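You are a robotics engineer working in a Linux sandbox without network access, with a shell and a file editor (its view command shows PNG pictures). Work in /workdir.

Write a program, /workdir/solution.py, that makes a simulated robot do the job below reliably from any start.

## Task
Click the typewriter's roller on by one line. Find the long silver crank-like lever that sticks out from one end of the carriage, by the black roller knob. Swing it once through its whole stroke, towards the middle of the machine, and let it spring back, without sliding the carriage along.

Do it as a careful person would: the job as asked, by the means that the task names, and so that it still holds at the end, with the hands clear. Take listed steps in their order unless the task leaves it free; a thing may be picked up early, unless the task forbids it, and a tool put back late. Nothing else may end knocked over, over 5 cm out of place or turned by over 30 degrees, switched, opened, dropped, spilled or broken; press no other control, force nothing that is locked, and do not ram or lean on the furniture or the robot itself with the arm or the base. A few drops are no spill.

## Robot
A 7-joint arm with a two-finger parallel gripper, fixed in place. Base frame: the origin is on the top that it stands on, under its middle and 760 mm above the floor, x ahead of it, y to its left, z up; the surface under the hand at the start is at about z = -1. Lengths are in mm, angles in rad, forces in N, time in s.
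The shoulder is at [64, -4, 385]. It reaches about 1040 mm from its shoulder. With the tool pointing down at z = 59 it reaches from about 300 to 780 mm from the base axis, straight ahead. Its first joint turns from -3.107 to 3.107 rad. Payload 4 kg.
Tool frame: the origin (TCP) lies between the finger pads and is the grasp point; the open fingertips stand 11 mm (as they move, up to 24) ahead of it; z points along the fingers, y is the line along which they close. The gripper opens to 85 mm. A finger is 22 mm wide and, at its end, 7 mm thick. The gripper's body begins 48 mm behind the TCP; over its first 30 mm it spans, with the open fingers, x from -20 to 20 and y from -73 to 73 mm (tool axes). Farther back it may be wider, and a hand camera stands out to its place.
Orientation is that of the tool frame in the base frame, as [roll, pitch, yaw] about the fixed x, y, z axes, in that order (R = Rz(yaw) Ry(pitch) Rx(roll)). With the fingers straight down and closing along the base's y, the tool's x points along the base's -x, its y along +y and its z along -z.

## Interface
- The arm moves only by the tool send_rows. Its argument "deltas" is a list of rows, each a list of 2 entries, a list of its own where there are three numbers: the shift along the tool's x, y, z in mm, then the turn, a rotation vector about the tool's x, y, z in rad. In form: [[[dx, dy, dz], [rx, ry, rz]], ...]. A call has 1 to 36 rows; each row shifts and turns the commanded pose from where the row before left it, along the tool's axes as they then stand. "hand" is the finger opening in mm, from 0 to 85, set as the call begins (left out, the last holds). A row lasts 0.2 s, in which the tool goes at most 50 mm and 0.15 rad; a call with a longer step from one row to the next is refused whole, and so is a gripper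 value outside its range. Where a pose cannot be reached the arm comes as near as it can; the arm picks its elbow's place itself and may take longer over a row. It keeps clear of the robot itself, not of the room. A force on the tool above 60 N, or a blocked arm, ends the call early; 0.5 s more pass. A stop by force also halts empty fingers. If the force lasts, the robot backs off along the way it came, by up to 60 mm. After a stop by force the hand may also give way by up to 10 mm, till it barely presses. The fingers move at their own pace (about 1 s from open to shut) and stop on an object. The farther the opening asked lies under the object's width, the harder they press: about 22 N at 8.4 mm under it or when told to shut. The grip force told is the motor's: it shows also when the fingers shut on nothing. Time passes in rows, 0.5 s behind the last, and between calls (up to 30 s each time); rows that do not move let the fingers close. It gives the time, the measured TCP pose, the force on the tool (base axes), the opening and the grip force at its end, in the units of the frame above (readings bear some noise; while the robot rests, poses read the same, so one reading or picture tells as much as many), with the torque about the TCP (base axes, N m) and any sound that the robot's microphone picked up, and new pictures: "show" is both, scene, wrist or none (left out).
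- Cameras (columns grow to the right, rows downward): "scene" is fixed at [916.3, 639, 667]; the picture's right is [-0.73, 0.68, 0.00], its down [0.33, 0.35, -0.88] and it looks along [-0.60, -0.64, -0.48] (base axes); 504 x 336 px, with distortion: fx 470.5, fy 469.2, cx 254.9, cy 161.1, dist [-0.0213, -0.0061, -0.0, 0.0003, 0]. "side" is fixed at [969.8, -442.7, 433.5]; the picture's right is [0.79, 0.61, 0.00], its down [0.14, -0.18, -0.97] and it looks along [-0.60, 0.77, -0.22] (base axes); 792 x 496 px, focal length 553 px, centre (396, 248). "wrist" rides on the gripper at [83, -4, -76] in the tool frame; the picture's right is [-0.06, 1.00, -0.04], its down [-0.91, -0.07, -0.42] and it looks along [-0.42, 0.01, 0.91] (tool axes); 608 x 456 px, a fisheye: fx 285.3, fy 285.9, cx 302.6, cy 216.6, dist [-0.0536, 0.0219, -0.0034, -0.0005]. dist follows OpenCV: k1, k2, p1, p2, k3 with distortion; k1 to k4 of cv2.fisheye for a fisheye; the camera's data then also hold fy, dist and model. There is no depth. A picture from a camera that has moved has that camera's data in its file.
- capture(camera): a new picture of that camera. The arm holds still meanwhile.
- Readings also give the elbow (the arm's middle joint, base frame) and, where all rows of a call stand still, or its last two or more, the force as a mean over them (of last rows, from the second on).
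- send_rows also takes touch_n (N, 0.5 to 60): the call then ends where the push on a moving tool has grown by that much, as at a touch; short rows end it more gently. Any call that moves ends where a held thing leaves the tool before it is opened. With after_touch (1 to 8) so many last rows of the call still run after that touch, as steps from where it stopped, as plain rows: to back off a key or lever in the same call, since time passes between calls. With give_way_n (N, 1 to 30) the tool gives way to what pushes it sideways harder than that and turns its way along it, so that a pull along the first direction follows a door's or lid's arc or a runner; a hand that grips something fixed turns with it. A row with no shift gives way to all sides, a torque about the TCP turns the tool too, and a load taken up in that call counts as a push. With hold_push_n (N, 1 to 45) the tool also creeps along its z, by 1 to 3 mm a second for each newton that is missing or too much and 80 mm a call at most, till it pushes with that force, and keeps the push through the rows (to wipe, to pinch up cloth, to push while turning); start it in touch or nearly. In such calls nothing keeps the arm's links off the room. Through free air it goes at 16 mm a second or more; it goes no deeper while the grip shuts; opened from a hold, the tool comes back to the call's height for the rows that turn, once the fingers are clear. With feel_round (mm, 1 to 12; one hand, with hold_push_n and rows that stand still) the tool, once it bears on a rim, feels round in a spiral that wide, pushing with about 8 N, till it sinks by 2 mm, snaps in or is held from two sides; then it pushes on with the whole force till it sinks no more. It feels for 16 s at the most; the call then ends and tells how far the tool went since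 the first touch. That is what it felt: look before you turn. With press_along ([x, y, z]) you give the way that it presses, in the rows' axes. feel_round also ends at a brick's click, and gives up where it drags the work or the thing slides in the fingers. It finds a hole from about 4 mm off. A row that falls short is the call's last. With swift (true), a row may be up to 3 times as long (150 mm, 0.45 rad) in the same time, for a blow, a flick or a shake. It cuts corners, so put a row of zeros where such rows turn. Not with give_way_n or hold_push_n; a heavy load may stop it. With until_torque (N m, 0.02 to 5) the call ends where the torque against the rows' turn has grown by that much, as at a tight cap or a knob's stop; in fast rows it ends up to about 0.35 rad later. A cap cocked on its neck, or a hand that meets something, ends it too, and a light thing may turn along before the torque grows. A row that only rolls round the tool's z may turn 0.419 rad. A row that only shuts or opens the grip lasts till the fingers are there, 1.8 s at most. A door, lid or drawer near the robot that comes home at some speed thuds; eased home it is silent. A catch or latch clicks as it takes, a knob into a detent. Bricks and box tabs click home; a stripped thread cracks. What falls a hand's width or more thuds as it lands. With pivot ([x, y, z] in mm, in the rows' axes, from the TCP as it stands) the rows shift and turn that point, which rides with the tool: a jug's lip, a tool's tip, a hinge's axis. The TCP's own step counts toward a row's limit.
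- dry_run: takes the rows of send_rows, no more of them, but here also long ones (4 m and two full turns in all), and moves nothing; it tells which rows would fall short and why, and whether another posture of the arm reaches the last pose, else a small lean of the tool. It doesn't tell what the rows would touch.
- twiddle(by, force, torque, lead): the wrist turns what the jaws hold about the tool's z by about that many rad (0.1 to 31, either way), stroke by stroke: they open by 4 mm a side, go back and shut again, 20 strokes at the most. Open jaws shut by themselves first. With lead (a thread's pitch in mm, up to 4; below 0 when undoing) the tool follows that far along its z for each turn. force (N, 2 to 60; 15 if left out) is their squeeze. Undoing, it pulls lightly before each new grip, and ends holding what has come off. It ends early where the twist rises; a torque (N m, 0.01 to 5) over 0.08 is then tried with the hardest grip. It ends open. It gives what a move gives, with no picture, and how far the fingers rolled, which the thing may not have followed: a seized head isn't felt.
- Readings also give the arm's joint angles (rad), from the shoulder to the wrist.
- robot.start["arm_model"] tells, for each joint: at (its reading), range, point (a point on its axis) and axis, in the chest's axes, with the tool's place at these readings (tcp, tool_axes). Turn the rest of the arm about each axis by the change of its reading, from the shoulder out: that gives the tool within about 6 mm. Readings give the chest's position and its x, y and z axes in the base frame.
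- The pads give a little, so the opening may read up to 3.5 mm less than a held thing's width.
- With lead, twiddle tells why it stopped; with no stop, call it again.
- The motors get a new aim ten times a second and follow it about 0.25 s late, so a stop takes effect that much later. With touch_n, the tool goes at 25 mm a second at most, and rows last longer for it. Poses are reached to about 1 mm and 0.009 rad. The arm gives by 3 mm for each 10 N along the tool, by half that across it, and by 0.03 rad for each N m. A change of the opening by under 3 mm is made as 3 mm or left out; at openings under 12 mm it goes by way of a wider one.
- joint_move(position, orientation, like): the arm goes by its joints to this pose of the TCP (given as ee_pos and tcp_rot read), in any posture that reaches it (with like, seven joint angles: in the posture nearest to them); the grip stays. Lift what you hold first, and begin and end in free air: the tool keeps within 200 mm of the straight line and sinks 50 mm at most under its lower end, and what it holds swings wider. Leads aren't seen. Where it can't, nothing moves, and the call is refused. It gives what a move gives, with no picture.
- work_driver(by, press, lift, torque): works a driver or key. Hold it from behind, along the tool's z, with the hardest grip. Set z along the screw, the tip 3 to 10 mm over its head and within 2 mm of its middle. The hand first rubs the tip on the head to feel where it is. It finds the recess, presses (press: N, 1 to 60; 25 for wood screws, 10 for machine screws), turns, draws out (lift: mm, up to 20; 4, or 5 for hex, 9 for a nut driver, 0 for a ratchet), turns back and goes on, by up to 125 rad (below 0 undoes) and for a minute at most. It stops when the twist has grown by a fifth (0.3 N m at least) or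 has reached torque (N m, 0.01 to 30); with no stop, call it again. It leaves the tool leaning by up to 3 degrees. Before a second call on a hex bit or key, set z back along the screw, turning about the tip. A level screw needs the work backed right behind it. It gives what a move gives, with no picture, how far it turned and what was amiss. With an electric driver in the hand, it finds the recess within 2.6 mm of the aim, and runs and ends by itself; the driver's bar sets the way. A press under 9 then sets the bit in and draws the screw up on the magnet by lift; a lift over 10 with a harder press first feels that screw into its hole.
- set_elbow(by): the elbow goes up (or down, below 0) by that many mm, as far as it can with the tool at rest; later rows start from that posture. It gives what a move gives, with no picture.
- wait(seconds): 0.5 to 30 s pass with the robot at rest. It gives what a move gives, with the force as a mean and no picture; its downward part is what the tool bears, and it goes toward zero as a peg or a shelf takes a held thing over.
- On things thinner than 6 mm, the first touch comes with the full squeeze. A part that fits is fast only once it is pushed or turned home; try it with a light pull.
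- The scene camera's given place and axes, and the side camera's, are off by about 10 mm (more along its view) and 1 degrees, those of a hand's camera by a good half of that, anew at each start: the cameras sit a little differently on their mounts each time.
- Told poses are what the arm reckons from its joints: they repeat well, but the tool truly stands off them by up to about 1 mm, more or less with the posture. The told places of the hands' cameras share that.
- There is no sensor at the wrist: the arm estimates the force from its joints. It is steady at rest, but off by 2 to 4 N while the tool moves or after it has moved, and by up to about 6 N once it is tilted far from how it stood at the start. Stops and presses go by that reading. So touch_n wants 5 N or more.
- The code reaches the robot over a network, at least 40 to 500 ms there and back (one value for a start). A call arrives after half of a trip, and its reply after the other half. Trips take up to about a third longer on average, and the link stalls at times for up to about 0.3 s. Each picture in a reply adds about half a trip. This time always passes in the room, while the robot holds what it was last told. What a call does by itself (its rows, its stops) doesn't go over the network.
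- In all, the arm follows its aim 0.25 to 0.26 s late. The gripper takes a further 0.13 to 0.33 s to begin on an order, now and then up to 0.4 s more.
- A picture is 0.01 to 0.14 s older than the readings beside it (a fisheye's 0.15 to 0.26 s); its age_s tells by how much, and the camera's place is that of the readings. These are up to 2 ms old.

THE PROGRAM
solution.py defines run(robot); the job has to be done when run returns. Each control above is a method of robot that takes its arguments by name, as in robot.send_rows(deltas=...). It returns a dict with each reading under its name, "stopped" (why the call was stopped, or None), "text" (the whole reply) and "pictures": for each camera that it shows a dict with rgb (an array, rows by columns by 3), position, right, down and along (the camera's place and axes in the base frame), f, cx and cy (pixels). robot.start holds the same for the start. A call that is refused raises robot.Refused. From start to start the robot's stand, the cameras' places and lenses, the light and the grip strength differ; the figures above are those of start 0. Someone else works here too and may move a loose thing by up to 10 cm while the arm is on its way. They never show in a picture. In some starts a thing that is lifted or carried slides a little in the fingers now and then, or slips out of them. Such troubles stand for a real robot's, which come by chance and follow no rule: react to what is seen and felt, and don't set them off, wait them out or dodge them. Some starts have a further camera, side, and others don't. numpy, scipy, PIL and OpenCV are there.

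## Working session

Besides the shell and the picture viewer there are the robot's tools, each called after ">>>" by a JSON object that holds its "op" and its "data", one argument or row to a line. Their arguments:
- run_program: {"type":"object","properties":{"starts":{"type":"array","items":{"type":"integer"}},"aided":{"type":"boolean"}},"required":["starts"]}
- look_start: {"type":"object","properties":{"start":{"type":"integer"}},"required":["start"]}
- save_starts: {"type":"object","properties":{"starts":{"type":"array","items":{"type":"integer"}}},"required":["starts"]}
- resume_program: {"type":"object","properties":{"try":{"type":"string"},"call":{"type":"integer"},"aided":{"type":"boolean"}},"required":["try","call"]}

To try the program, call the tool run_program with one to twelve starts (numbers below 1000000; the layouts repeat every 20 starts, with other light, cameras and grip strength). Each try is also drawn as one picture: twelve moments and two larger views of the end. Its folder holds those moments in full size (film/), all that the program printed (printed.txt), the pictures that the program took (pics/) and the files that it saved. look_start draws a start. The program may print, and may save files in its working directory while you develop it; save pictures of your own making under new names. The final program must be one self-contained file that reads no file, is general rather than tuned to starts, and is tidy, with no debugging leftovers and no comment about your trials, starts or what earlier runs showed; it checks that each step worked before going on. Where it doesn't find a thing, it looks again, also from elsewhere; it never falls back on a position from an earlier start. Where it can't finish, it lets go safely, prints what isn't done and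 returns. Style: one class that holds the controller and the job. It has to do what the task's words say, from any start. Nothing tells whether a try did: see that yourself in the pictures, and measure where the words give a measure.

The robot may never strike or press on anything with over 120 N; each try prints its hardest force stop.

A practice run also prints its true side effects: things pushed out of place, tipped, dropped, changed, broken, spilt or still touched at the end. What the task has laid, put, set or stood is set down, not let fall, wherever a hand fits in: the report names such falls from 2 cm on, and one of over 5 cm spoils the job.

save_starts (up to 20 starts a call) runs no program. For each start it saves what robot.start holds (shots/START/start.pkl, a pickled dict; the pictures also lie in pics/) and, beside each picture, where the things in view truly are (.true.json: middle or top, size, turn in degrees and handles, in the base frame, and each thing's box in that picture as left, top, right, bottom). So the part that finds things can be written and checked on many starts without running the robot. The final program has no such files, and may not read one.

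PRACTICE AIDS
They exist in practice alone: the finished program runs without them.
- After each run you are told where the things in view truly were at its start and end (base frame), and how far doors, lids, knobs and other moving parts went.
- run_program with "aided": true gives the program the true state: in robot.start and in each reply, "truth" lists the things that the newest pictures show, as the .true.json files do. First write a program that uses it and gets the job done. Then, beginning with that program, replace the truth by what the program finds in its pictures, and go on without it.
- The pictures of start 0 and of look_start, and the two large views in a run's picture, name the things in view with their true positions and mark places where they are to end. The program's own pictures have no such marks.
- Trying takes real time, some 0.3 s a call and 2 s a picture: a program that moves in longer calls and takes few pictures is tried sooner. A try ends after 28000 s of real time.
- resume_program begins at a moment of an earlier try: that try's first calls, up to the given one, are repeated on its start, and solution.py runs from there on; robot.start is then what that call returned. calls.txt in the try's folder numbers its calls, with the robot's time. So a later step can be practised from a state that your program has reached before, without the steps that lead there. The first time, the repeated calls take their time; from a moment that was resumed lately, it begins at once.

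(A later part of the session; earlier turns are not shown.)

View /workdir/w/a.png

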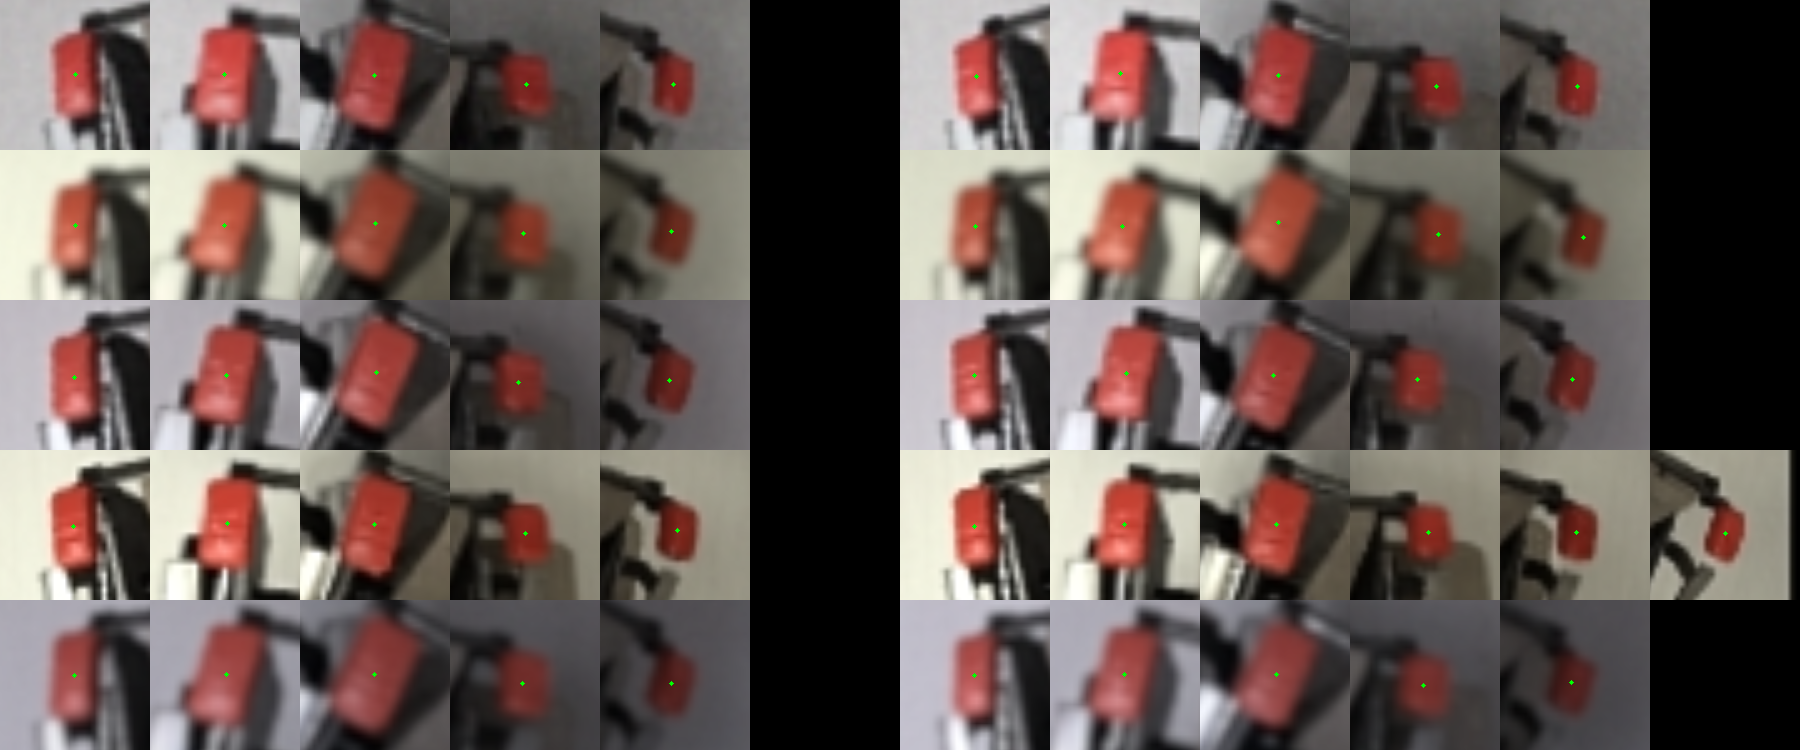

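```bash
cd /workdir && cat w/main.py
```

```text
"""Advance a typewriter's roller by one line with its carriage return lever.

The lever's spring is stronger than what holds the carriage, so a plain push would slide the
carriage.  The half-open jaws are therefore used like a spanner: one finger outside the lever's
tab, one inside its arm.  Turning the hand about the lever's pivot swings the lever without
pushing the carriage, and turning it back lets the spring bring the lever home.

Machine frame (mm): origin at the lever's pivot, x along the carriage to the typist's right,
y away from the typist, z up.  A "frame" is that origin in the base frame and its yaw.
"""
from itertools import combinations, permutations, product

import cv2
import numpy as np
from scipy.optimize import least_squares
from scipy.spatial.transform import Rotation

# The typewriter's shape, in the machine frame.
PIVOT_HEIGHT = 135.0
PATCHES = [  # look, (x from, x to, y from, y to), z, weight
    ("dark", (25, 265, -32, 0), -20, 1.5),       # roller
    ("dark", (90, 310, -220, -150), -80, 1.0),   # keys
    ("green", (90, 310, -220, -150), -80, 1.0),
    ("dark", (85, 315, -125, -55), -40, 0.7),    # spools and type bars
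    ("red", (0, 28, 12, 40), 7, 0.5),            # caps of the margin stops
    ("red", (259, 287, 12, 40), 7, 0.5),
    ("light", (-50, 25, -240, -90), -135, 0.7),  # the desk around it
    ("light", (60, 340, -320, -265), -135, 0.5),
    ("light", (370, 430, -240, 0), -135, 0.4),
    ("light", (0, 340, 90, 150), -135, 0.4),
]
CAPS = np.array([[14.0, 22.0, 10.7], [271.8, 23.8, 10.7]])
ARM = np.array([  # the middle line of the lever's flat arm: x, y, z, half width
    [-15.7, -17.0, 4.0, 3.8], [-20.6, -31.2, 6.6, 3.6], [-27.2, -50.1, 6.8, 3.4],
    [-32.4, -64.2, 5.4, 3.1], [-36.0, -73.5, 3.9, 2.9]])
STROKE = 30.0  # degrees

# The spanner hold.
OPENING = 48.0
HOLD = np.array([-33.0, -58.6, 16.0])  # the TCP, with the lever at rest
HOLD_YAW = 32.6    # degrees from the machine's y to the tool's x when both fingers bear
SLACK = 15.0       # degrees by which the hand is turned back to pass over the lever freely
HOVER = 85.0       # height above the hold from which the hand goes down
BACK_PULL = 1.7    # the hand aims this far outward, which keeps the carriage on its ratchet
BEARING = 0.4      # N m from which the fingers count as bearing on the lever
MAX_TWIST = 3.5    # N m

# Hand poses for looking: TCP, then yaw, lean and roll in degrees.
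HIGH_VIEWS = [((160, -120, 280), 0, 10, 0), ((40, -120, 280), 0, 10, 0)]
CALIBRATION_VIEWS = [((10, -70, 220), 55, 10, -15), ((130, -100, 210), -25, -8, -5),
                     ((90, -100, 190), 0, 35, 5)]
CLOSE_VIEWS = [((150, -100, 180), 0, 10, -12), ((55, -80, 150), 10, 12, 3),
               ((-35, -70, 150), 15, 8, 15)]
STILL = [[0, 0, 0], [0, 0, 0]]


def about_z(degrees):
    return Rotation.from_euler("z", degrees, degrees=True).as_matrix()


def to_base(frame, points):
    return frame[0] + np.asarray(points, float) @ about_z(frame[1]).T


def to_machine(frame, points):
    return (np.asarray(points, float) - frame[0]) @ about_z(frame[1])


def hand_pose(frame, point, yaw, lean=0.0, roll=0.0):
    """A pose with the fingers down; at yaw 0 the hand camera is on the side away from the typist."""
    tilt = Rotation.from_euler("xy", [roll, lean], degrees=True).as_matrix()
    return to_base(frame, point), about_z(frame[1] + 90 + yaw) @ np.diag([1.0, -1, -1]) @ tilt


def camera_pose(picture):
    """The camera's place and axes, corrected by the picture's mount error if it has one."""
    axes = np.column_stack([picture["right"], picture["down"], picture["along"]])
    error = picture.get("mount", np.zeros(6))
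    return picture["position"] + axes @ error[:3], axes @ Rotation.from_rotvec(error[3:]).as_matrix()


def lens(picture):
    matrix = np.array([[picture["f"], 0, picture["cx"]],
                       [0, picture.get("fy", picture["f"]), picture["cy"]], [0, 0, 1.0]])
    return matrix, np.asarray(picture.get("dist", np.zeros(4)), float), picture.get("model") == "fisheye"


def project(picture, points):
    """Pixels of points in the base frame; far outside the picture for those out of view."""
    place, axes = camera_pose(picture)
    matrix, dist, fisheye = lens(picture)
    local = (points - place) @ axes
    radius = np.hypot(local[..., 0], local[..., 1]) + 1e-9
    angle = np.arctan2(radius, local[..., 2])
    ideal = angle if fisheye else np.tan(angle)
    bent = ideal * np.polyval([*dist[:4 if fisheye else 2][::-1], 1], ideal ** 2)
    pixels = local[..., :2] * (bent / radius)[..., None] * np.diag(matrix)[:2] + matrix[:2, 2]
    return np.where(angle[..., None] < 1.1, pixels, -1000.0)


def camera_rays(picture, pixels):
    """Unit rays through pixels, in the camera's own axes."""
    if not len(pixels):
        return np.zeros((0, 3))
    matrix, dist, fisheye = lens(picture)
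    undistort = cv2.fisheye.undistortPoints if fisheye else cv2.undistortPoints
    flat = undistort(np.array(pixels, float).reshape(-1, 1, 2), matrix, dist).reshape(-1, 2)
    rays = np.column_stack([flat, np.ones(len(flat))])
    return rays / np.linalg.norm(rays, axis=1, keepdims=True)


def sample(picture, image, points):
    """An image's values at a two-dimensional array of points; 0 where they are out of view."""
    return cv2.remap(image, project(picture, points).astype(np.float32), None, cv2.INTER_LINEAR)


def triangulate(pictures, pixels):
    """The point that is nearest to the rays through one pixel of each picture."""
    matrix, vector = 1e-9 * np.eye(3), np.zeros(3)
    for picture, pixel in zip(pictures, pixels):
        place, axes = camera_pose(picture)
        ray = axes @ camera_rays(picture, [pixel])[0]
        across = np.eye(3) - np.outer(ray, ray)
        matrix, vector = matrix + across, vector + across @ place
    return np.linalg.solve(matrix, vector)


def balanced(picture):
    """The picture's colours, scaled so that its bright parts are white at 1."""
    rgb = cv2.GaussianBlur(picture["rgb"].astype(np.float32), (0, 0), 0.7)
    grey = rgb.min(axis=2)
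    low, high = np.percentile(grey, [80, 95])
    return rgb / np.maximum(rgb[(grey >= low) & (grey <= high)].mean(axis=0), 1)


def redness(rgb):
    """How much a colour is a pure red, as against brown or orange."""
    red, green, blue = cv2.split(rgb)
    return red - np.maximum(green, blue) - 0.5 * np.abs(green - blue)


def looks(picture):
    """Images that tell how well each pixel fits each of the looks named in PATCHES."""
    rgb = balanced(picture)
    red, green, blue = cv2.split(cv2.GaussianBlur(rgb, (0, 0), 2))
    pure_red = np.clip(5 * redness(rgb) / (rgb[..., 0] + 0.15) - 1.2, 0, 1)
    return {"dark": np.clip((0.4 - rgb.max(axis=2)) / 0.2, -1, 1),
            "light": np.clip((rgb.min(axis=2) - 0.4) / 0.2, -1, 1),
            "green": np.clip(20 * (green - np.maximum(red, 0.9 * blue)) / (green + 0.15), -1, 1),
            "red": cv2.dilate(pure_red, np.ones((7, 7), np.uint8))}


def rough_frames(pictures, count=3):
    """The likeliest places of the typewriter, by laying its patches over the whole desk."""
    cell = 8.0
    x, y = np.meshgrid(*[np.arange(-1100, 1101, cell)] * 2)
    all_looks = [looks(picture) for picture in pictures]
    layers = [sum(sample(picture, seen[look], np.dstack([x, y, np.full_like(x, PIVOT_HEIGHT + z)]))
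                  for picture, seen in zip(pictures, all_looks)) for look, _, z, _ in PATCHES]
    offsets = np.dstack(np.meshgrid(*[np.arange(-62, 63) * cell] * 2))
    best, best_yaw = np.full(x.shape, -np.inf), np.zeros(x.shape)
    for yaw in range(0, 360, 6):
        u, v = np.moveaxis(offsets @ about_z(yaw)[:2, :2], 2, 0)
        score = 0
        for layer, (_, (x0, x1, y0, y1), _, weight) in zip(layers, PATCHES):
            patch = ((u >= x0) & (u <= x1) & (v >= y0) & (v <= y1)).astype(np.float32)
            score = score + cv2.filter2D(layer, -1, weight * patch / patch.sum())
        best_yaw[score > best] = yaw
        best = np.maximum(best, score)
    best[(np.hypot(x, y) < 300) | (np.hypot(x, y) > 900)] = -np.inf
    frames = []
    for _ in range(count):
        at = np.unravel_index(np.argmax(best), best.shape)
        frames.append((np.array([x[at], y[at], PIVOT_HEIGHT]), best_yaw[at]))
        best[np.hypot(x - x[at], y - y[at]) < 120] = -np.inf
    return frames


def red_spots(picture):
    """The middles of the small red spots in a picture."""
    rgb = balanced(picture)
    red = redness(rgb)
    count, labels, stats, _ = cv2.connectedComponentsWithStats(
        (red > 0.25 * (rgb[..., 0] + 0.15)).astype(np.uint8))
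    spots = []
    for label in range(1, count):
        if 6 <= stats[label, cv2.CC_STAT_AREA] <= 2500:
            rows, columns = np.nonzero(labels == label)
            strength = red[rows, columns]
            if strength.max() > 0.15:
                weights = np.clip(strength / strength.max() - 0.25, 0, 0.3)
                spots.append(np.average([columns, rows], axis=1, weights=weights))
    return np.reshape(spots, (-1, 2))


def red_points(pictures, tolerance):
    """Points at about the caps' height on which red spots of two or more pictures agree."""
    spots = [red_spots(picture) for picture in pictures]
    tracks = set()
    for i, j in combinations(range(len(pictures)), 2):
        for pair in product(spots[i], spots[j]):
            point = triangulate([pictures[i], pictures[j]], pair)
            track = frozenset((k, tuple(spot)) for k, picture in enumerate(pictures) for spot in spots[k]
                              if np.linalg.norm(spot - project(picture, point)) < tolerance)
            if len(track) >= 2 and abs(point[2] - PIVOT_HEIGHT - CAPS[0, 2]) < 60:
                tracks.add(track)
    return [triangulate(*zip(*[(pictures[k], spot) for k, spot in track]))
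            for track in tracks if not any(track < other for other in tracks)]


def likeness(pictures, frame):
    """How well the pictures fit a typewriter in this frame, from -1 to 1."""
    total = 0.0
    for picture in pictures:
        seen = looks(picture)
        for look, (x0, x1, y0, y1), z, weight in PATCHES:
            x, y = np.meshgrid(np.linspace(x0, x1, 15), np.linspace(y0, y1, 15))
            points = to_base(frame, np.dstack([x, y, np.full_like(x, z)]))
            total += weight * sample(picture, seen[look], points).mean()
    return total / len(pictures) / sum(patch[3] for patch in PATCHES)


def frame_from_caps(pictures, tolerance):
    """The machine's frame from the red caps at both ends of its carriage, or None."""
    frames = []
    for left, right in permutations(red_points(pictures, tolerance), 2):
        span = right - left
        if 0.7 < np.linalg.norm(span) / (CAPS[1, 0] - CAPS[0, 0]) < 1.15 and abs(span[2]) < 25:
            yaw = np.degrees(np.arctan2(span[1], span[0]))
            frames.append((left - about_z(yaw) @ CAPS[0], yaw))
    scores = [likeness(pictures, frame) for frame in frames]
    return frames[int(np.argmax(scores))] if frames and max(scores) > 0.4 else None


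def arm_contrast(pictures, frame, shifts):
    """How clearly both edges of the resting lever's arm show, for each shift along the carriage."""
    line = np.vstack([np.linspace(a, b, 10, endpoint=False) for a, b in zip(ARM, ARM[1:])])
    middle = line[:, None, :3] + np.outer(shifts, [1, 0, 0])
    contrast = np.zeros(len(shifts))
    for picture in pictures:
        grey = np.log(balanced(picture).mean(axis=2) + 0.15)
        edges = []
        for side in (-1, 1):
            inside, outside = (
                sample(picture, grey, to_base(frame, middle + (line[:, None, 3:] + gap) * [side, 0, 0]))
                for gap in (-1.2, 1.2))
            edges.append(np.abs(cv2.blur(outside - inside, (1, 5))))
        contrast += np.sqrt(np.minimum(*edges)).mean(axis=0)
    return contrast / len(pictures)


def frame_from_lever(pictures, frame):
    """The frame moved along the carriage onto the lever itself; None if no resting lever shows."""
    shifts = np.arange(-60, 10, 0.25)
    contrast = arm_contrast(pictures, frame, shifts)
    if contrast.max() < 1.6 * np.median(contrast):
        return None
    return to_base(frame, [shifts[contrast.argmax()], 0, 0]), frame[1]


def mount_error(pictures):
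    """The hand camera's shift and turn on its bracket that make matching rays meet, or None."""
    finder, matcher = cv2.SIFT_create(900, contrastThreshold=0.02), cv2.BFMatcher()
    features = []
    for picture in pictures:
        points, codes = finder.detectAndCompute(cv2.cvtColor(picture["rgb"], cv2.COLOR_RGB2GRAY), None)
        pixels = np.array([point.pt for point in points]) - 0.25  # SIFT's upscaling offset
        features.append((pixels, camera_rays(picture, pixels), codes))
    matches = []
    for i, j in combinations(range(len(pictures)), 2):
        (pixels_i, rays_i, codes_i), (pixels_j, rays_j, codes_j) = features[i], features[j]
        baseline = np.linalg.norm(pictures[i]["position"] - pictures[j]["position"])
        if baseline < 25 or min(len(pixels_i), len(pixels_j)) < 2:
            continue
        for best, second in matcher.knnMatch(codes_i, codes_j, k=2):
            on_the_hand = np.linalg.norm(pixels_i[best.queryIdx] - pixels_j[best.trainIdx]) < 3
            if best.distance < 0.7 * second.distance and not on_the_hand:
                matches.append((i, j, rays_i[best.queryIdx], rays_j[best.trainIdx]))
    if len(matches) < 100:
        return None
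    firsts, seconds, first_rays, second_rays = map(np.array, zip(*matches))
    usual = np.array([7, 7, 7, 0.01, 0.01, 0.01])

    def misses(error):
        places, axes = map(np.array, zip(*[camera_pose({**p, "mount": error}) for p in pictures]))
        a = np.einsum("nij,nj->ni", axes[firsts], first_rays)
        b = np.einsum("nij,nj->ni", axes[seconds], second_rays)
        normals = np.cross(places[firsts] - places[seconds], [a, b])
        return pictures[0]["f"] * (normals[0] * b).sum(axis=1) / np.sqrt((normals ** 2).sum(axis=(0, 2)))

    error = np.zeros(6)
    for outlier_pixels in (3.0, 0.3):
        error = least_squares(lambda e: np.r_[misses(e), 0.2 * e / usual], error, x_scale=usual,
                              loss="cauchy", f_scale=outlier_pixels).x
    fits = np.mean(np.abs(misses(error)) < 0.6) > 0.3 and np.all(np.abs(error) < 6 * usual)
    return error if fits else None


def carriage_slide(before, after):
    """How far the carriage went against the keyboard between two (picture, frame) sightings."""
    x, y = np.meshgrid(np.arange(30.0, 350), np.arange(-250.0, -130))
    keyboard = np.dstack([x, y, -65 + 0.5 * (y + 154)])
    images = [sample(picture, balanced(picture).mean(axis=2), to_base(frame, keyboard))
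              for picture, frame in (before, after)]
    window = cv2.createHanningWindow(x.shape[::-1], cv2.CV_32F)
    return -cv2.phaseCorrelate(*images, window)[0][0]


class LineAdvance:
    """Drives the arm through the job; a step that fails raises RuntimeError."""

    def __init__(self, robot):
        self.robot = robot
        self.reading = robot.start
        self.aim = self.pose()
        self.mount = np.zeros(6)
        self.frame = None
        self.survey = []
        self.cap = None
        self.sighting = None
        self.at_lever = False

    # Motion

    def pose(self):
        axes = Rotation.from_euler("xyz", self.reading["tcp_rot"]).as_matrix()
        return np.array(self.reading["ee_pos"], float), axes

    def follow(self, poses, speed=40.0, turn=0.12, rest=0, **options):
        """Go through the poses in straight lines; True unless the arm was stopped or fell short."""
        rows = []
        place, axes = self.aim
        for goal, goal_axes in poses:
            twist = Rotation.from_matrix(axes.T @ goal_axes).as_rotvec()
            count = int(np.ceil(max(np.linalg.norm(goal - place) / speed, np.linalg.norm(twist) / turn, 1)))
            for _ in range(count):
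                rows.append([(axes.T @ (goal - place) / count).tolist(), (twist / count).tolist()])
                axes = axes @ Rotation.from_rotvec(twist / count).as_matrix()
            place = goal
        rows += [STILL] * rest
        for first in range(0, len(rows), 36):
            self.reading = self.robot.send_rows(deltas=rows[first:first + 36], **options)
            if self.reading["stopped"] or "short by" in self.reading["text"]:
                self.aim = self.pose()
                return False
        self.aim = poses[-1]
        return True

    def travel(self, pose):
        """Go to a high pose with the elbow up and the wrist unwound."""
        place, axes = pose
        if self.aim[0][2] < place[2] - 30:
            self.follow([(np.r_[self.aim[0][:2], place[2]], self.aim[1])])
        heading = np.arctan2(place[1], place[0])
        wrist = (np.arctan2(axes[1, 0], axes[0, 0]) - heading + np.pi) % (2 * np.pi) - np.pi
        try:
            self.reading = self.robot.joint_move(
                position=place.tolist(), orientation=Rotation.from_matrix(axes).as_euler("xyz").tolist(),
                like=[float(heading), 0.4, 0.0, 1.3, 0.0, 1.4, float(wrist)])
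            self.aim = pose if np.linalg.norm(self.pose()[0] - place) < 2 else self.pose()
        except self.robot.Refused:
            self.follow([pose])

    def hold_pose(self, swing, turn, pull=0.0, lift=0.0):
        """The hand at `swing` degrees along the lever's arc, itself turned by `turn` degrees."""
        return hand_pose(self.frame, about_z(swing) @ HOLD + [-pull, 0, lift], HOLD_YAW + turn)

    def hand_angles(self):
        """The measured counterparts of hold_pose's swing and turn."""
        place, axes = self.pose()
        x, y, _ = to_machine(self.frame, place)
        swing = np.angle(complex(x, y) / complex(*HOLD[:2]), deg=True)
        turn = Rotation.from_matrix(axes @ self.hold_pose(0, 0)[1].T).as_rotvec(degrees=True)[2]
        return swing, turn

    # Looking

    def look_from(self, pose, **options):
        self.follow([pose], rest=2, show="wrist", **options)
        if self.reading["stopped"]:
            raise RuntimeError(f"the arm was stopped while looking: {self.reading['stopped']}")
        return {**self.reading["pictures"]["wrist"], "mount": self.mount}

    def look_round(self, frame, views):
        return [self.look_from(hand_pose(frame, *view), hand=OPENING) for view in views]

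    def room_pictures(self):
        return [self.robot.capture(camera=name)["pictures"][name] for name in self.robot.start["pictures"]]

    def find_machine(self, room):
        """Find the typewriter in the room's pictures and confirm it from high above."""
        for guess in rough_frames(room):
            self.travel(hand_pose(guess, *HIGH_VIEWS[0]))
            pictures = self.look_round(guess, HIGH_VIEWS)
            self.frame = frame_from_caps(pictures, tolerance=6)
            if self.frame is not None:
                self.survey = pictures + self.look_round(self.frame, CALIBRATION_VIEWS)
                return True
        return False

    def find_lever(self, calibrate):
        """Measure the resting lever's place from close by, trying other viewpoints if need be."""
        for aside in ((0, 0, 0), (-25, -25, 10), (25, -10, 40)):
            pictures = self.look_round((to_base(self.frame, aside), self.frame[1]), CLOSE_VIEWS)
            mount = mount_error(self.survey + pictures) if calibrate else self.mount
            if mount is None:
                continue
            self.mount = mount
            pictures = [{**picture, "mount": mount} for picture in pictures]
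            carriage = frame_from_caps(pictures, tolerance=2.5)
            if carriage is None:
                continue
            lever = frame_from_lever(pictures, carriage)
            self.frame = lever or carriage
            if lever is not None:
                self.cap, self.sighting = to_base(carriage, CAPS[0]), (pictures[0], carriage)
                return True
        return False

    def unmoved(self, picture):
        """Whether the near cap is still where it was measured."""
        misses = np.linalg.norm(red_spots(picture) - project(picture, self.cap), axis=1)
        distance = np.linalg.norm(self.cap - picture["position"])
        return bool(np.any(misses * distance / picture["f"] < 2.5))

    # The job

    def straddle(self):
        """Lower the jaws loosely round the lever; if that fails, the hand is above it again."""
        if not self.unmoved(self.look_from(self.hold_pose(0, -SLACK, lift=HOVER))):
            return False
        self.at_lever = True
        self.follow([self.hold_pose(0, -SLACK, lift=40)], speed=15)
        if self.follow([self.hold_pose(0, -SLACK)], speed=5, touch_n=7):
            if self.unmoved(self.look_from(self.aim)):
                return True
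        self.withdraw()
        return False

    def swing(self):
        """Turn the hand step by step until the lever is felt to meet its stop.

        The hand's turn drives the lever.  Its place only follows the arc from where it is
        measured to be, so no push along the carriage can build up.
        """
        free_force, free_twist = np.array(self.reading["wrist_force"]), self.reading["moment"][2]
        turn, seat, windups = -7.0, None, []
        self.follow([self.hold_pose(0, turn)], turn=0.06)
        swing = 0.0
        while turn < STROKE + 15:
            bearing, near_stop = seat is not None, swing > STROKE - 6
            step = 1.0 if near_stop else 3.0 if bearing else 2.0
            turn += step
            moved = self.follow([self.hold_pose(swing + step * bearing, turn, BACK_PULL)],
                                turn=0.006 if near_stop else 0.03)
            swing, hand_turn = self.hand_angles()
            twist = free_twist - self.reading["moment"][2]
            windups.append(turn - hand_turn)
            if not moved or np.linalg.norm(self.reading["wrist_force"] - free_force) > 20:
                raise RuntimeError(f"the hand was obstructed {swing:.0f} degrees into the stroke")
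            if bearing and abs(hand_turn - swing - seat) > 7:
                raise RuntimeError("the lever slipped from the fingers")
            if swing > STROKE - 4 and windups[-1] - windups[-3] > 0.8:
                return
            if twist > MAX_TWIST:
                raise RuntimeError(f"the lever jammed {swing:.0f} degrees into its stroke")
            if not bearing and (twist > BEARING or swing > 4):
                seat = hand_turn - swing
            if seat is None and turn > 10:
                raise RuntimeError("the fingers got no hold on the lever")
        raise RuntimeError("the lever's stop was not felt")

    def let_back(self, swing):
        """Give way to the lever's spring from `swing` degrees until the fingers are free of it."""
        drift = self.pose()[0] - self.hold_pose(swing, 0)[0]  # the machine creeps under the load
        self.frame = (self.frame[0] + drift * [1, 1, 0], self.frame[1])
        turn = self.hand_angles()[1]
        wound = Rotation.from_matrix(self.aim[1] @ self.pose()[1].T).as_rotvec(degrees=True)[2]
        arc = [self.hold_pose(swing * (1 - part), turn + wound - part * (swing + wound / 2), BACK_PULL)
               for part in np.linspace(0.1, 1, 10)]
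        return self.follow(arc + [self.hold_pose(0, -6, BACK_PULL), self.hold_pose(0, -SLACK)], turn=0.07)

    def withdraw(self):
        """Lift the hand straight up, clear of the machine."""
        place, axes = self.aim
        self.follow([(np.r_[place[:2], self.frame[0][2] + HOLD[2] + HOVER + 40], axes)], speed=15)
        self.at_lever = False

    def reach_lever(self):
        for attempt in range(4):
            room = self.room_pictures() if attempt else list(self.robot.start["pictures"].values())
            if not self.find_machine(room):
                continue
            for _ in range(3):
                if not self.find_lever(calibrate=True):
                    break
                if self.straddle():
                    return
        raise RuntimeError("the carriage return lever was not found or could not be reached")

    def check(self):
        before = self.sighting
        if not self.find_lever(calibrate=False):
            raise RuntimeError("the lever was swung, but is not seen back at rest")
        slide = carriage_slide(before, self.sighting)
        if abs(slide) > 1.5:
            raise RuntimeError(f"the lever was swung, but the carriage slid by {slide:.1f} mm")
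        print(f"Done: the lever met its stop and is back at rest; the carriage moved {abs(slide):.1f} mm.")

    def run(self):
        try:
            self.reach_lever()
            self.swing()
            self.let_back(STROKE)
            self.withdraw()
            self.check()
        except (RuntimeError, self.robot.Refused) as trouble:
            print(f"Not done: {trouble}.")
            if self.at_lever:
                self.let_back(max(self.hand_angles()[0], 0.0))
                self.withdraw()


def run(robot):
    LineAdvance(robot).run()
```

```bash
cd /workdir && cat w/x3.py; echo ------; cat w/devwrap.py; echo ------; cat w/rep.py; echo -----; cat w/mk.py; echo ----; cat w/t5.py; ls runs | tail -30
```

```text
HOLD=np.array([-27.2,-50.1,19.0]);HOLD_YAW=-19.7
def run(robot):
    job=LineAdvance(robot);job.frame=FRAME
    job.aim=hand_pose(FRAME,[-33.0,-58.6,16+85],32.6-15)
    job.follow([job.hold_pose(-1,0,lift=85)]);job.follow([job.hold_pose(-1,0,lift=40)],speed=15)
    job.follow([job.hold_pose(-1,0)],speed=5,touch_n=7,show='wrist');show(job,job.reading,'down')
    job.follow([job.aim],hand=0);show(job,job.reading,'shut')
    aim,turn,swings=-1,0,[job.hand_angles()[0]]
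    while turn<85:
        turn+=2.5;aim+=1.6*(swings[-1]-aim)
        job.follow([job.hold_pose(aim,turn)],turn=0.03);swings.append(job.hand_angles()[0]);show(job,job.reading,'aim %.1f'%aim)
        if swings[-1]>22 and swings[-1]-swings[-4]<0.5: break
    robot.capture(camera='wrist')
    rest=swings[-1]-31.5
    while aim>rest:
        turn-=1.6*(job.hand_angles()[0]-aim);aim-=2.5
        job.follow([job.hold_pose(aim,turn)],turn=0.06);show(job,job.reading,'back %.1f'%aim)
    job.follow([job.aim],hand=48);show(job,job.reading,'open')
    job.withdraw();show(job,job.reading,'up')
------


# ---- development logging ----
import pickle as _pk
_run = run
class _Spy:
    def __init__(s, r): s.r = r; s.log = [dict(r.start, tag='start')]; s.start = r.start; s.Refused = r.Refused
    def __getattr__(s, n):
        def f(**k):
            import inspect
            d = getattr(s.r, n)(**k)
            s.log.append(dict(d, tag='/'.join(x.function for x in inspect.stack()[1:5] if x.function not in ('follow', 'run', 'look_from', 'look_round', '<listcomp>'))[:24], args=k, frame=s.job.frame, mount=s.job.mount))
            return d
        return f
def run(robot):
    spy = _Spy(robot); spy.job = LineAdvance(spy)
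    try: spy.job.run()
    finally: _pk.dump(spy.log, open('log.pkl', 'wb'))
------
import sys,pickle,json,re
from main import *
def tru(s):
    t=json.load(open(f'shots/{s%20}/pics/000_scene.true.json'))['things']
    L=[x for x in t if 'return lever' in x['name']][0];C=[x for x in t if x['name']=='carriage'][0]
    return np.array(L['pivot']),np.degrees(np.arctan2(C['axis'][1],C['axis'][0]))
if __name__=='__main__':
  for r in sys.argv[1:]:
    log=pickle.load(open(r+'/log.pkl','rb'));F=tru(int(re.search(r'start(\d+)',r)[1]));print(r)
    for i,d in enumerate(log):
        if 'ee_pos' not in d: print(i,d['tag']);continue
        t={x['name']:x for x in d.get('truth',[])};L=t.get('carriage return lever');C=t.get('carriage')
        q=to_machine(F,d['ee_pos']);R=Rotation.from_euler('xyz',d['tcp_rot']).as_matrix()
        turn=Rotation.from_matrix(R@hand_pose(F,HOLD,HOLD_YAW)[1].T).as_rotvec(degrees=True)[2]
        fr=d.get('frame')
        print(i,d['tag'][:12],d['t'],q.round(1),'sw %.1f tu %.1f'%(np.angle(complex(*q[:2])/complex(*HOLD[:2]),deg=True),turn),'F',(np.array(d['wrist_force'])@about_z(F[1])).round(0),(np.array(d['moment'])@about_z(F[1])).round(1),d['gripper_width'],d['gripper_force'],'|',L and L['now'],L and to_machine(F,L['pivot']).round(),C and C['now'],fr and 'straddle' in d['tag'] and (to_machine(F,fr[0]).round(1),round(float(fr[1]-F[1]),1)) or '',d['stopped'] or '',[l[:80] for l in d['text'].split('\n') if 'heard' in l or 'short' in l] or '')
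-----
"""mk.py run call expfile : solution.py = main + frame of that run + experiment"""
import sys,pickle,numpy as np
log=pickle.load(open(f'runs/{sys.argv[1]}/log.pkl','rb'));d=log[int(sys.argv[2])]
pre=f'''
FRAME=(np.array({d['frame'][0].tolist()}),{float(d['frame'][1])});MOUNT=np.array({d['mount'].tolist()})
def show(job,d,tag=''):
    t={{x['name']:x for x in d.get('truth',[])}};g=lambda n:t.get(n,{{}}).get('now')
    job.reading=d
    print(tag,d['t'],'w',d['gripper_width'],'gf',d['gripper_force'],'sw %.1f tu %.1f'%job.hand_angles(),'F',(np.array(d['wrist_force'])@about_z(FRAME[1])).round(0),'M',d['moment'][2],'|',g('carriage return lever'),g('carriage'),g('platen knob'),d['stopped'] or '',[l for l in d['text'].split('\\n') if 'heard' in l] or '')
'''
open('solution.py','w').write(open('w/main.py').read()+pre+open(sys.argv[3]).read())
----
import sys,glob,time; sys.path.insert(0,'w')
from rep import *
from multiprocessing import Pool
def slide(before,after,dz,box=(30,350,-250,-130)):
    x, y = np.meshgrid(np.arange(box[0]*1., box[1]), np.arange(box[2]*1., box[3]))
    keyboard = np.dstack([x, y, dz-65 + 0.5 * (y + 154)])
    images = [sample(picture, balanced(picture).mean(axis=2), to_base(frame, keyboard)) for picture, frame in (before, after)]
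    window = cv2.createHanningWindow(x.shape[::-1], cv2.CV_32F)
    keep=np.vstack(images).copy()
    return -cv2.phaseCorrelate(*images, window)[0][0],keep
def one(r):
    cv2.setNumThreads(1)
    log=pickle.load(open(r+'/log.pkl','rb'));F=tru(int(re.search(r'start(\d+)',r)[1]));m=log[-1]['mount']
    P=lambda i,m=m:{**log[i]['pictures']['wrist'],'mount':m}
    err=lambda f:None if f is None else (to_machine(F,f[0]).round(1).tolist(),round(float((f[1]-F[1]+180)%360-180),1))
    m0=mount_error([P(i,np.zeros(6)) for i in range(2,7)])
    f0=None if m0 is None else frame_from_caps([P(i,m0) for i in range(2,7)],2.5)
    hi=[P(2,np.zeros(6)),P(3,np.zeros(6))];fh=frame_from_caps(hi,6)
    a=[P(i) for i in (7,8,9)];fa=frame_from_caps(a,2.5);c=arm_contrast(a,fa,np.arange(-60,10,.25))
    um=[]
    for i in (10,13):
        p=P(i);cap=to_base(fa,CAPS[0]);um.append(round(float(np.linalg.norm(red_spots(p)-project(p,cap),axis=1).min()*np.linalg.norm(cap-p['position'])/p['f']),1))
    s=f"{r[5:]} high {err(fh)} like {likeness(hi,fh):.2f} survey {err(f0)} caps {err(fa)} like {likeness(a,fa):.2f} lever {err(frame_from_lever(a,fa))} ratio {c.max()/np.median(c):.1f} unmoved {um}"
    im=None
    if log[-1]['tag'].startswith('find_lever'):
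        b=[P(i) for i in (-3,-2,-1)];fb=frame_from_caps(b,2.5)
        s+=' slide '+str([round(slide((a[0],fa),(b[0],fb),dz)[0],1) for dz in (-10,0,10)])+str(round(slide((a[0],fa),(b[0],fb),0,(60,330,-190,-100))[0],1))
        im=slide((a[0],fa),(b[0],fb),0)[1]
    return s,im
R=Pool(8).map(one,sorted(glob.glob('runs/01[01]*')))
for s,_ in R: print(s)
ims=[i for _,i in R if i is not None]
while len(ims)%5: ims.append(ims[0]*0)
cv2.imwrite('w/a.png',255*np.vstack([np.hstack(ims[i:i+5]) for i in range(0,len(ims),5)])**.6)
002_start13
003_start0
004_start0
005_start0
006_start0
009_start13
009_start3
009_start9
010_start0
010_start16
010_start3
010_start9
011_start1
011_start10
011_start11
011_start12
011_start14
011_start15
011_start2
011_start4
011_start5
011_start6
011_start7
011_start8
012_start12
013_start12
014_start12
015_start12
016_start0
```

```bash
cd /workdir && cat runs/015_start12/printed.txt; echo; cat runs/016_start0/printed.txt
```

```text
down 38.3 w 48.3 gf 0.0 sw -1.4 tu 0.1 F [-1. -3.  1.] M 0.08 | -0.0 -59.0 0.0  
shut 40.0 w 6.8 gf 33.2 sw 0.1 tu -0.2 F [ 1. -4.  0.] M -0.17 | -0.0 -59.0 -0.0  
aim 0.8 41.0 w 6.8 gf 32.5 sw 2.0 tu 1.9 F [ 3. -4.  1.] M -0.58 | 1.9 -59.0 -0.0  
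aim 2.7 42.0 w 6.8 gf 32.9 sw 4.3 tu 4.4 F [ 2. -4.  1.] M -0.42 | 4.2 -59.0 1.6  
aim 5.2 43.0 w 6.8 gf 32.6 sw 6.4 tu 6.8 F [ 2. -1. -0.] M -0.42 | 6.6 -59.0 4.0  
aim 7.2 44.0 w 6.8 gf 33.0 sw 8.6 tu 9.1 F [ 2. -4.  1.] M -0.39 | 8.8 -59.0 6.2  
aim 9.4 45.0 w 6.8 gf 32.9 sw 11.2 tu 11.7 F [ 3. -6. -0.] M -0.58 | 11.4 -59.0 8.9  
aim 12.3 46.0 w 6.8 gf 32.5 sw 13.6 tu 14.0 F [ 3. -4.  1.] M -0.44 | 13.7 -59.0 13.5  
aim 14.4 47.0 w 6.8 gf 32.9 sw 15.8 tu 16.3 F [ 2. -1.  1.] M -0.36 | 16.1 -59.0 13.6  
aim 16.7 48.0 w 6.8 gf 32.0 sw 18.2 tu 19.0 F [ 3. -2.  1.] M -0.49 | 18.6 -59.0 15.0  
aim 19.1 49.0 w 6.8 gf 32.9 sw 20.8 tu 21.5 F [ 3. -4.  1.] M -0.63 | 21.1 -59.0 15.0  
aim 21.9 50.0 w 6.8 gf 32.9 sw 22.9 tu 23.9 F [ 1. -3.  2.] M -0.56 | 23.5 -59.0 15.0  
aim 23.6 51.1 w 6.8 gf 33.5 sw 25.4 tu 26.4 F [ 1. -3.  1.] M -0.72 | 25.7 -59.0 15.0  
aim 26.5 52.1 w 6.8 gf 32.7 sw 27.8 tu 29.0 F [ 1. -2. -1.] M -0.68 | 28.5 -59.0 15.0  
aim 28.5 53.1 w 7.1 gf 32.5 sw 29.4 tu 31.1 F [ 1. -2.  0.] M -0.79 | 30.0 -59.0 15.0  ['heard: thud']
aim 29.9 54.1 w 8.2 gf 33.3 sw 29.4 tu 33.3 F [-0. -1. -2.] M -0.86 | 30.0 -59.0 15.0  
aim 29.1 55.1 w 9.2 gf 32.1 sw 29.4 tu 36.0 F [-0. -1. -2.] M -0.89 | 30.0 -59.0 15.0  
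aim 29.6 56.1 w 9.9 gf 32.4 sw 29.3 tu 38.4 F [-0. -2. -1.] M -0.96 | 30.0 -59.0 15.0  
back 58.7 w 8.2 gf 33.0 sw 3.9 tu 8.7 F [11. -8.  4.] M -0.71 | 4.9 -59.0 15.0  
open 61.0 w 47.9 gf 0.1 sw 6.8 tu 7.9 F [-0. -3. -2.] M -0.04 | -0.0 -59.0 15.0  
up 63.4 w 47.9 gf 0.1 sw -1.3 tu 10.0 F [-0. -4. -1.] M -0.05 | -0.0 -59.0 15.0  

down 38.5 w 48.4 gf 0.1 sw -1.1 tu -0.0 F [ 2. -0.  1.] M -0.11 | -0.0 -59.0 0.0  
shut 40.1 w 6.8 gf 21.8 sw -0.1 tu -0.1 F [ 4. -1.  1.] M -0.23 | -0.0 -59.0 -0.0  
aim 0.5 41.1 w 6.8 gf 21.6 sw 0.6 tu 1.5 F [4. 0. 0.] M -0.59 | 0.9 -59.0 -0.0  
aim 0.7 42.2 w 7.6 gf 22.0 sw 1.0 tu 4.0 F [5. 0. 2.] M -0.75 | 1.3 -59.0 -0.0  
aim 1.1 43.2 w 8.5 gf 21.8 sw 1.6 tu 6.3 F [5. 0. 3.] M -0.84 | 2.1 -59.0 -0.0  
aim 1.9 44.2 w 9.2 gf 21.8 sw 2.5 tu 8.7 F [ 6. -0.  2.] M -0.88 | 2.8 -59.0 0.3  
aim 2.9 45.2 w 9.5 gf 22.1 sw 3.3 tu 11.3 F [ 5. -0.  2.] M -0.85 | 3.7 -59.0 1.2  
aim 3.5 46.2 w 10.4 gf 22.3 sw 4.2 tu 13.7 F [5. 0. 2.] M -0.91 | 4.6 -59.0 2.1  
aim 4.6 47.2 w 11.2 gf 21.5 sw 4.9 tu 16.5 F [ 5. -1.  2.] M -0.83 | 5.5 -59.0 3.0  
aim 5.0 48.2 w 11.5 gf 21.6 sw 5.6 tu 18.8 F [ 5. -1.  2.] M -0.91 | 6.3 -59.0 3.8  
aim 6.0 49.3 w 12.4 gf 22.0 sw 6.2 tu 21.1 F [ 5. -3.  1.] M -1.0 | 7.0 -59.0 4.5  
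aim 6.3 50.3 w 13.1 gf 21.8 sw 6.9 tu 23.4 F [ 6. -3.  2.] M -0.96 | 7.8 -59.0 5.3  
aim 7.3 51.3 w 13.7 gf 21.9 sw 7.5 tu 25.8 F [ 6. -2.  2.] M -1.0 | 8.6 -59.0 6.1  
aim 7.7 52.3 w 14.4 gf 21.8 sw 8.5 tu 28.7 F [ 5. -0.  2.] M -0.91 | 9.8 -59.0 7.3  
aim 9.0 53.3 w 14.8 gf 21.8 sw 9.9 tu 31.0 F [5. 0. 1.] M -0.93 | 11.1 -59.0 8.6  
aim 10.5 54.3 w 15.1 gf 21.9 sw 11.2 tu 33.2 F [ 5. -1.  2.] M -1.0 | 12.5 -59.0 13.5  
aim 11.7 55.3 w 16.0 gf 22.0 sw 12.2 tu 35.8 F [ 5. -1.  2.] M -1.06 | 13.7 -59.0 13.5  
aim 12.6 56.3 w 16.4 gf 21.7 sw 13.3 tu 38.4 F [ 5. -0.  1.] M -1.13 | 14.9 -59.0 13.5  
aim 13.8 57.4 w 16.7 gf 21.8 sw 14.9 tu 40.5 F [7. 1. 0.] M -1.11 | 16.6 -59.0 14.3  
aim 15.6 58.4 w 17.3 gf 21.9 sw 16.4 tu 43.0 F [5. 2. 2.] M -1.09 | 18.2 -59.0 15.0  
aim 17.0 59.4 w 17.6 gf 21.9 sw 17.6 tu 45.8 F [5. 0. 1.] M -1.22 | 19.8 -59.0 15.0  
aim 18.1 60.4 w 18.0 gf 22.3 sw 18.9 tu 47.9 F [4. 1. 2.] M -1.26 | 21.2 -59.0 15.0  
aim 19.4 61.4 w 18.7 gf 20.9 sw 20.2 tu 50.5 F [5. 1. 2.] M -1.29 | 22.6 -59.0 15.0  
aim 20.6 62.4 w 19.3 gf 21.8 sw 21.4 tu 52.7 F [5. 1. 2.] M -1.37 | 23.9 -59.0 15.0  
aim 21.8 63.5 w 19.6 gf 21.8 sw 22.6 tu 55.3 F [4. 1. 2.] M -1.31 | 25.4 -59.0 15.0  
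aim 23.1 64.5 w 20.3 gf 21.9 sw 24.0 tu 57.7 F [4. 1. 2.] M -1.39 | 27.0 -59.0 15.0  
aim 24.5 65.5 w 20.9 gf 21.8 sw 25.3 tu 60.1 F [4. 1. 3.] M -1.42 | 28.6 -59.0 15.0  ['heard: thud']
aim 25.8 66.5 w 21.2 gf 21.7 sw 26.3 tu 62.4 F [2. 2. 2.] M -1.46 | 30.0 -59.0 15.0  
aim 26.6 67.5 w 22.3 gf 21.5 sw 26.2 tu 64.7 F [1. 3. 2.] M -1.66 | 30.0 -59.0 15.0  
aim 25.9 68.5 w 23.9 gf 21.6 sw 25.9 tu 67.1 F [2. 3. 1.] M -1.97 | 30.0 -59.0 15.0  
aim 25.9 69.5 w 25.2 gf 22.0 sw 25.8 tu 68.9 F [1. 3. 2.] M -2.16 | 30.0 -59.0 15.0  
back 23.4 70.5 w 25.2 gf 21.7 sw 25.9 tu 69.3 F [6. 0. 3.] M -2.18 | 30.0 -59.0 15.0  
back 20.9 71.5 w 25.2 gf 21.6 sw 22.9 tu 66.4 F [6. 2. 1.] M -1.47 | 27.1 -59.0 15.0  
back 18.4 72.3 w 25.2 gf 21.4 sw 20.4 tu 63.5 F [ 5. -1.  0.] M -1.37 | 24.2 -59.0 15.0  
back 15.9 73.1 w 25.2 gf 21.4 sw 17.5 tu 60.5 F [ 5.  0. -0.] M -1.3 | 21.3 -59.0 15.0  
back 13.4 73.9 w 25.2 gf 22.0 sw 14.8 tu 57.8 F [ 6. -0.  3.] M -1.26 | 18.5 -59.0 15.0  
back 10.9 74.7 w 25.2 gf 21.9 sw 12.7 tu 55.7 F [ 7. -2.  2.] M -1.22 | 16.4 -59.0 15.0  
back 8.4 75.5 w 25.2 gf 21.8 sw 10.6 tu 53.0 F [ 7. -2.  3.] M -1.22 | 13.7 -59.0 15.0  
back 5.9 76.5 w 25.2 gf 21.9 sw 7.5 tu 49.7 F [ 7. -3.  4.] M -1.18 | 10.4 -59.0 15.0  
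back 3.4 77.3 w 25.2 gf 21.7 sw 5.4 tu 47.5 F [ 7. -2.  2.] M -0.95 | 8.2 -59.0 15.0  
back 0.9 78.2 w 25.2 gf 21.3 sw 2.7 tu 44.3 F [ 7. -2.  4.] M -0.98 | 5.2 -59.0 15.0  
back -1.6 79.0 w 25.2 gf 21.7 sw 0.2 tu 41.6 F [ 7. -2.  4.] M -0.8 | 2.5 -59.0 15.0  
back -4.1 79.8 w 24.8 gf 21.8 sw -1.9 tu 38.8 F [ 8. -2.  4.] M -0.76 | 0.2 -59.0 15.0  
back -6.6 80.8 w 22.3 gf 22.0 sw -2.4 tu 35.3 F [11. -4.  5.] M -0.75 | -0.0 -59.0 15.0  
open 83.0 w 48.1 gf 0.0 sw -1.4 tu 34.6 F [3. 2. 1.] M -0.21 | -0.0 -59.0 15.0  
up 85.5 w 48.1 gf 0.0 sw -7.6 tu 35.7 F [ 3.  0. -0.] M -0.15 | -0.0 -59.0 15.0  
```

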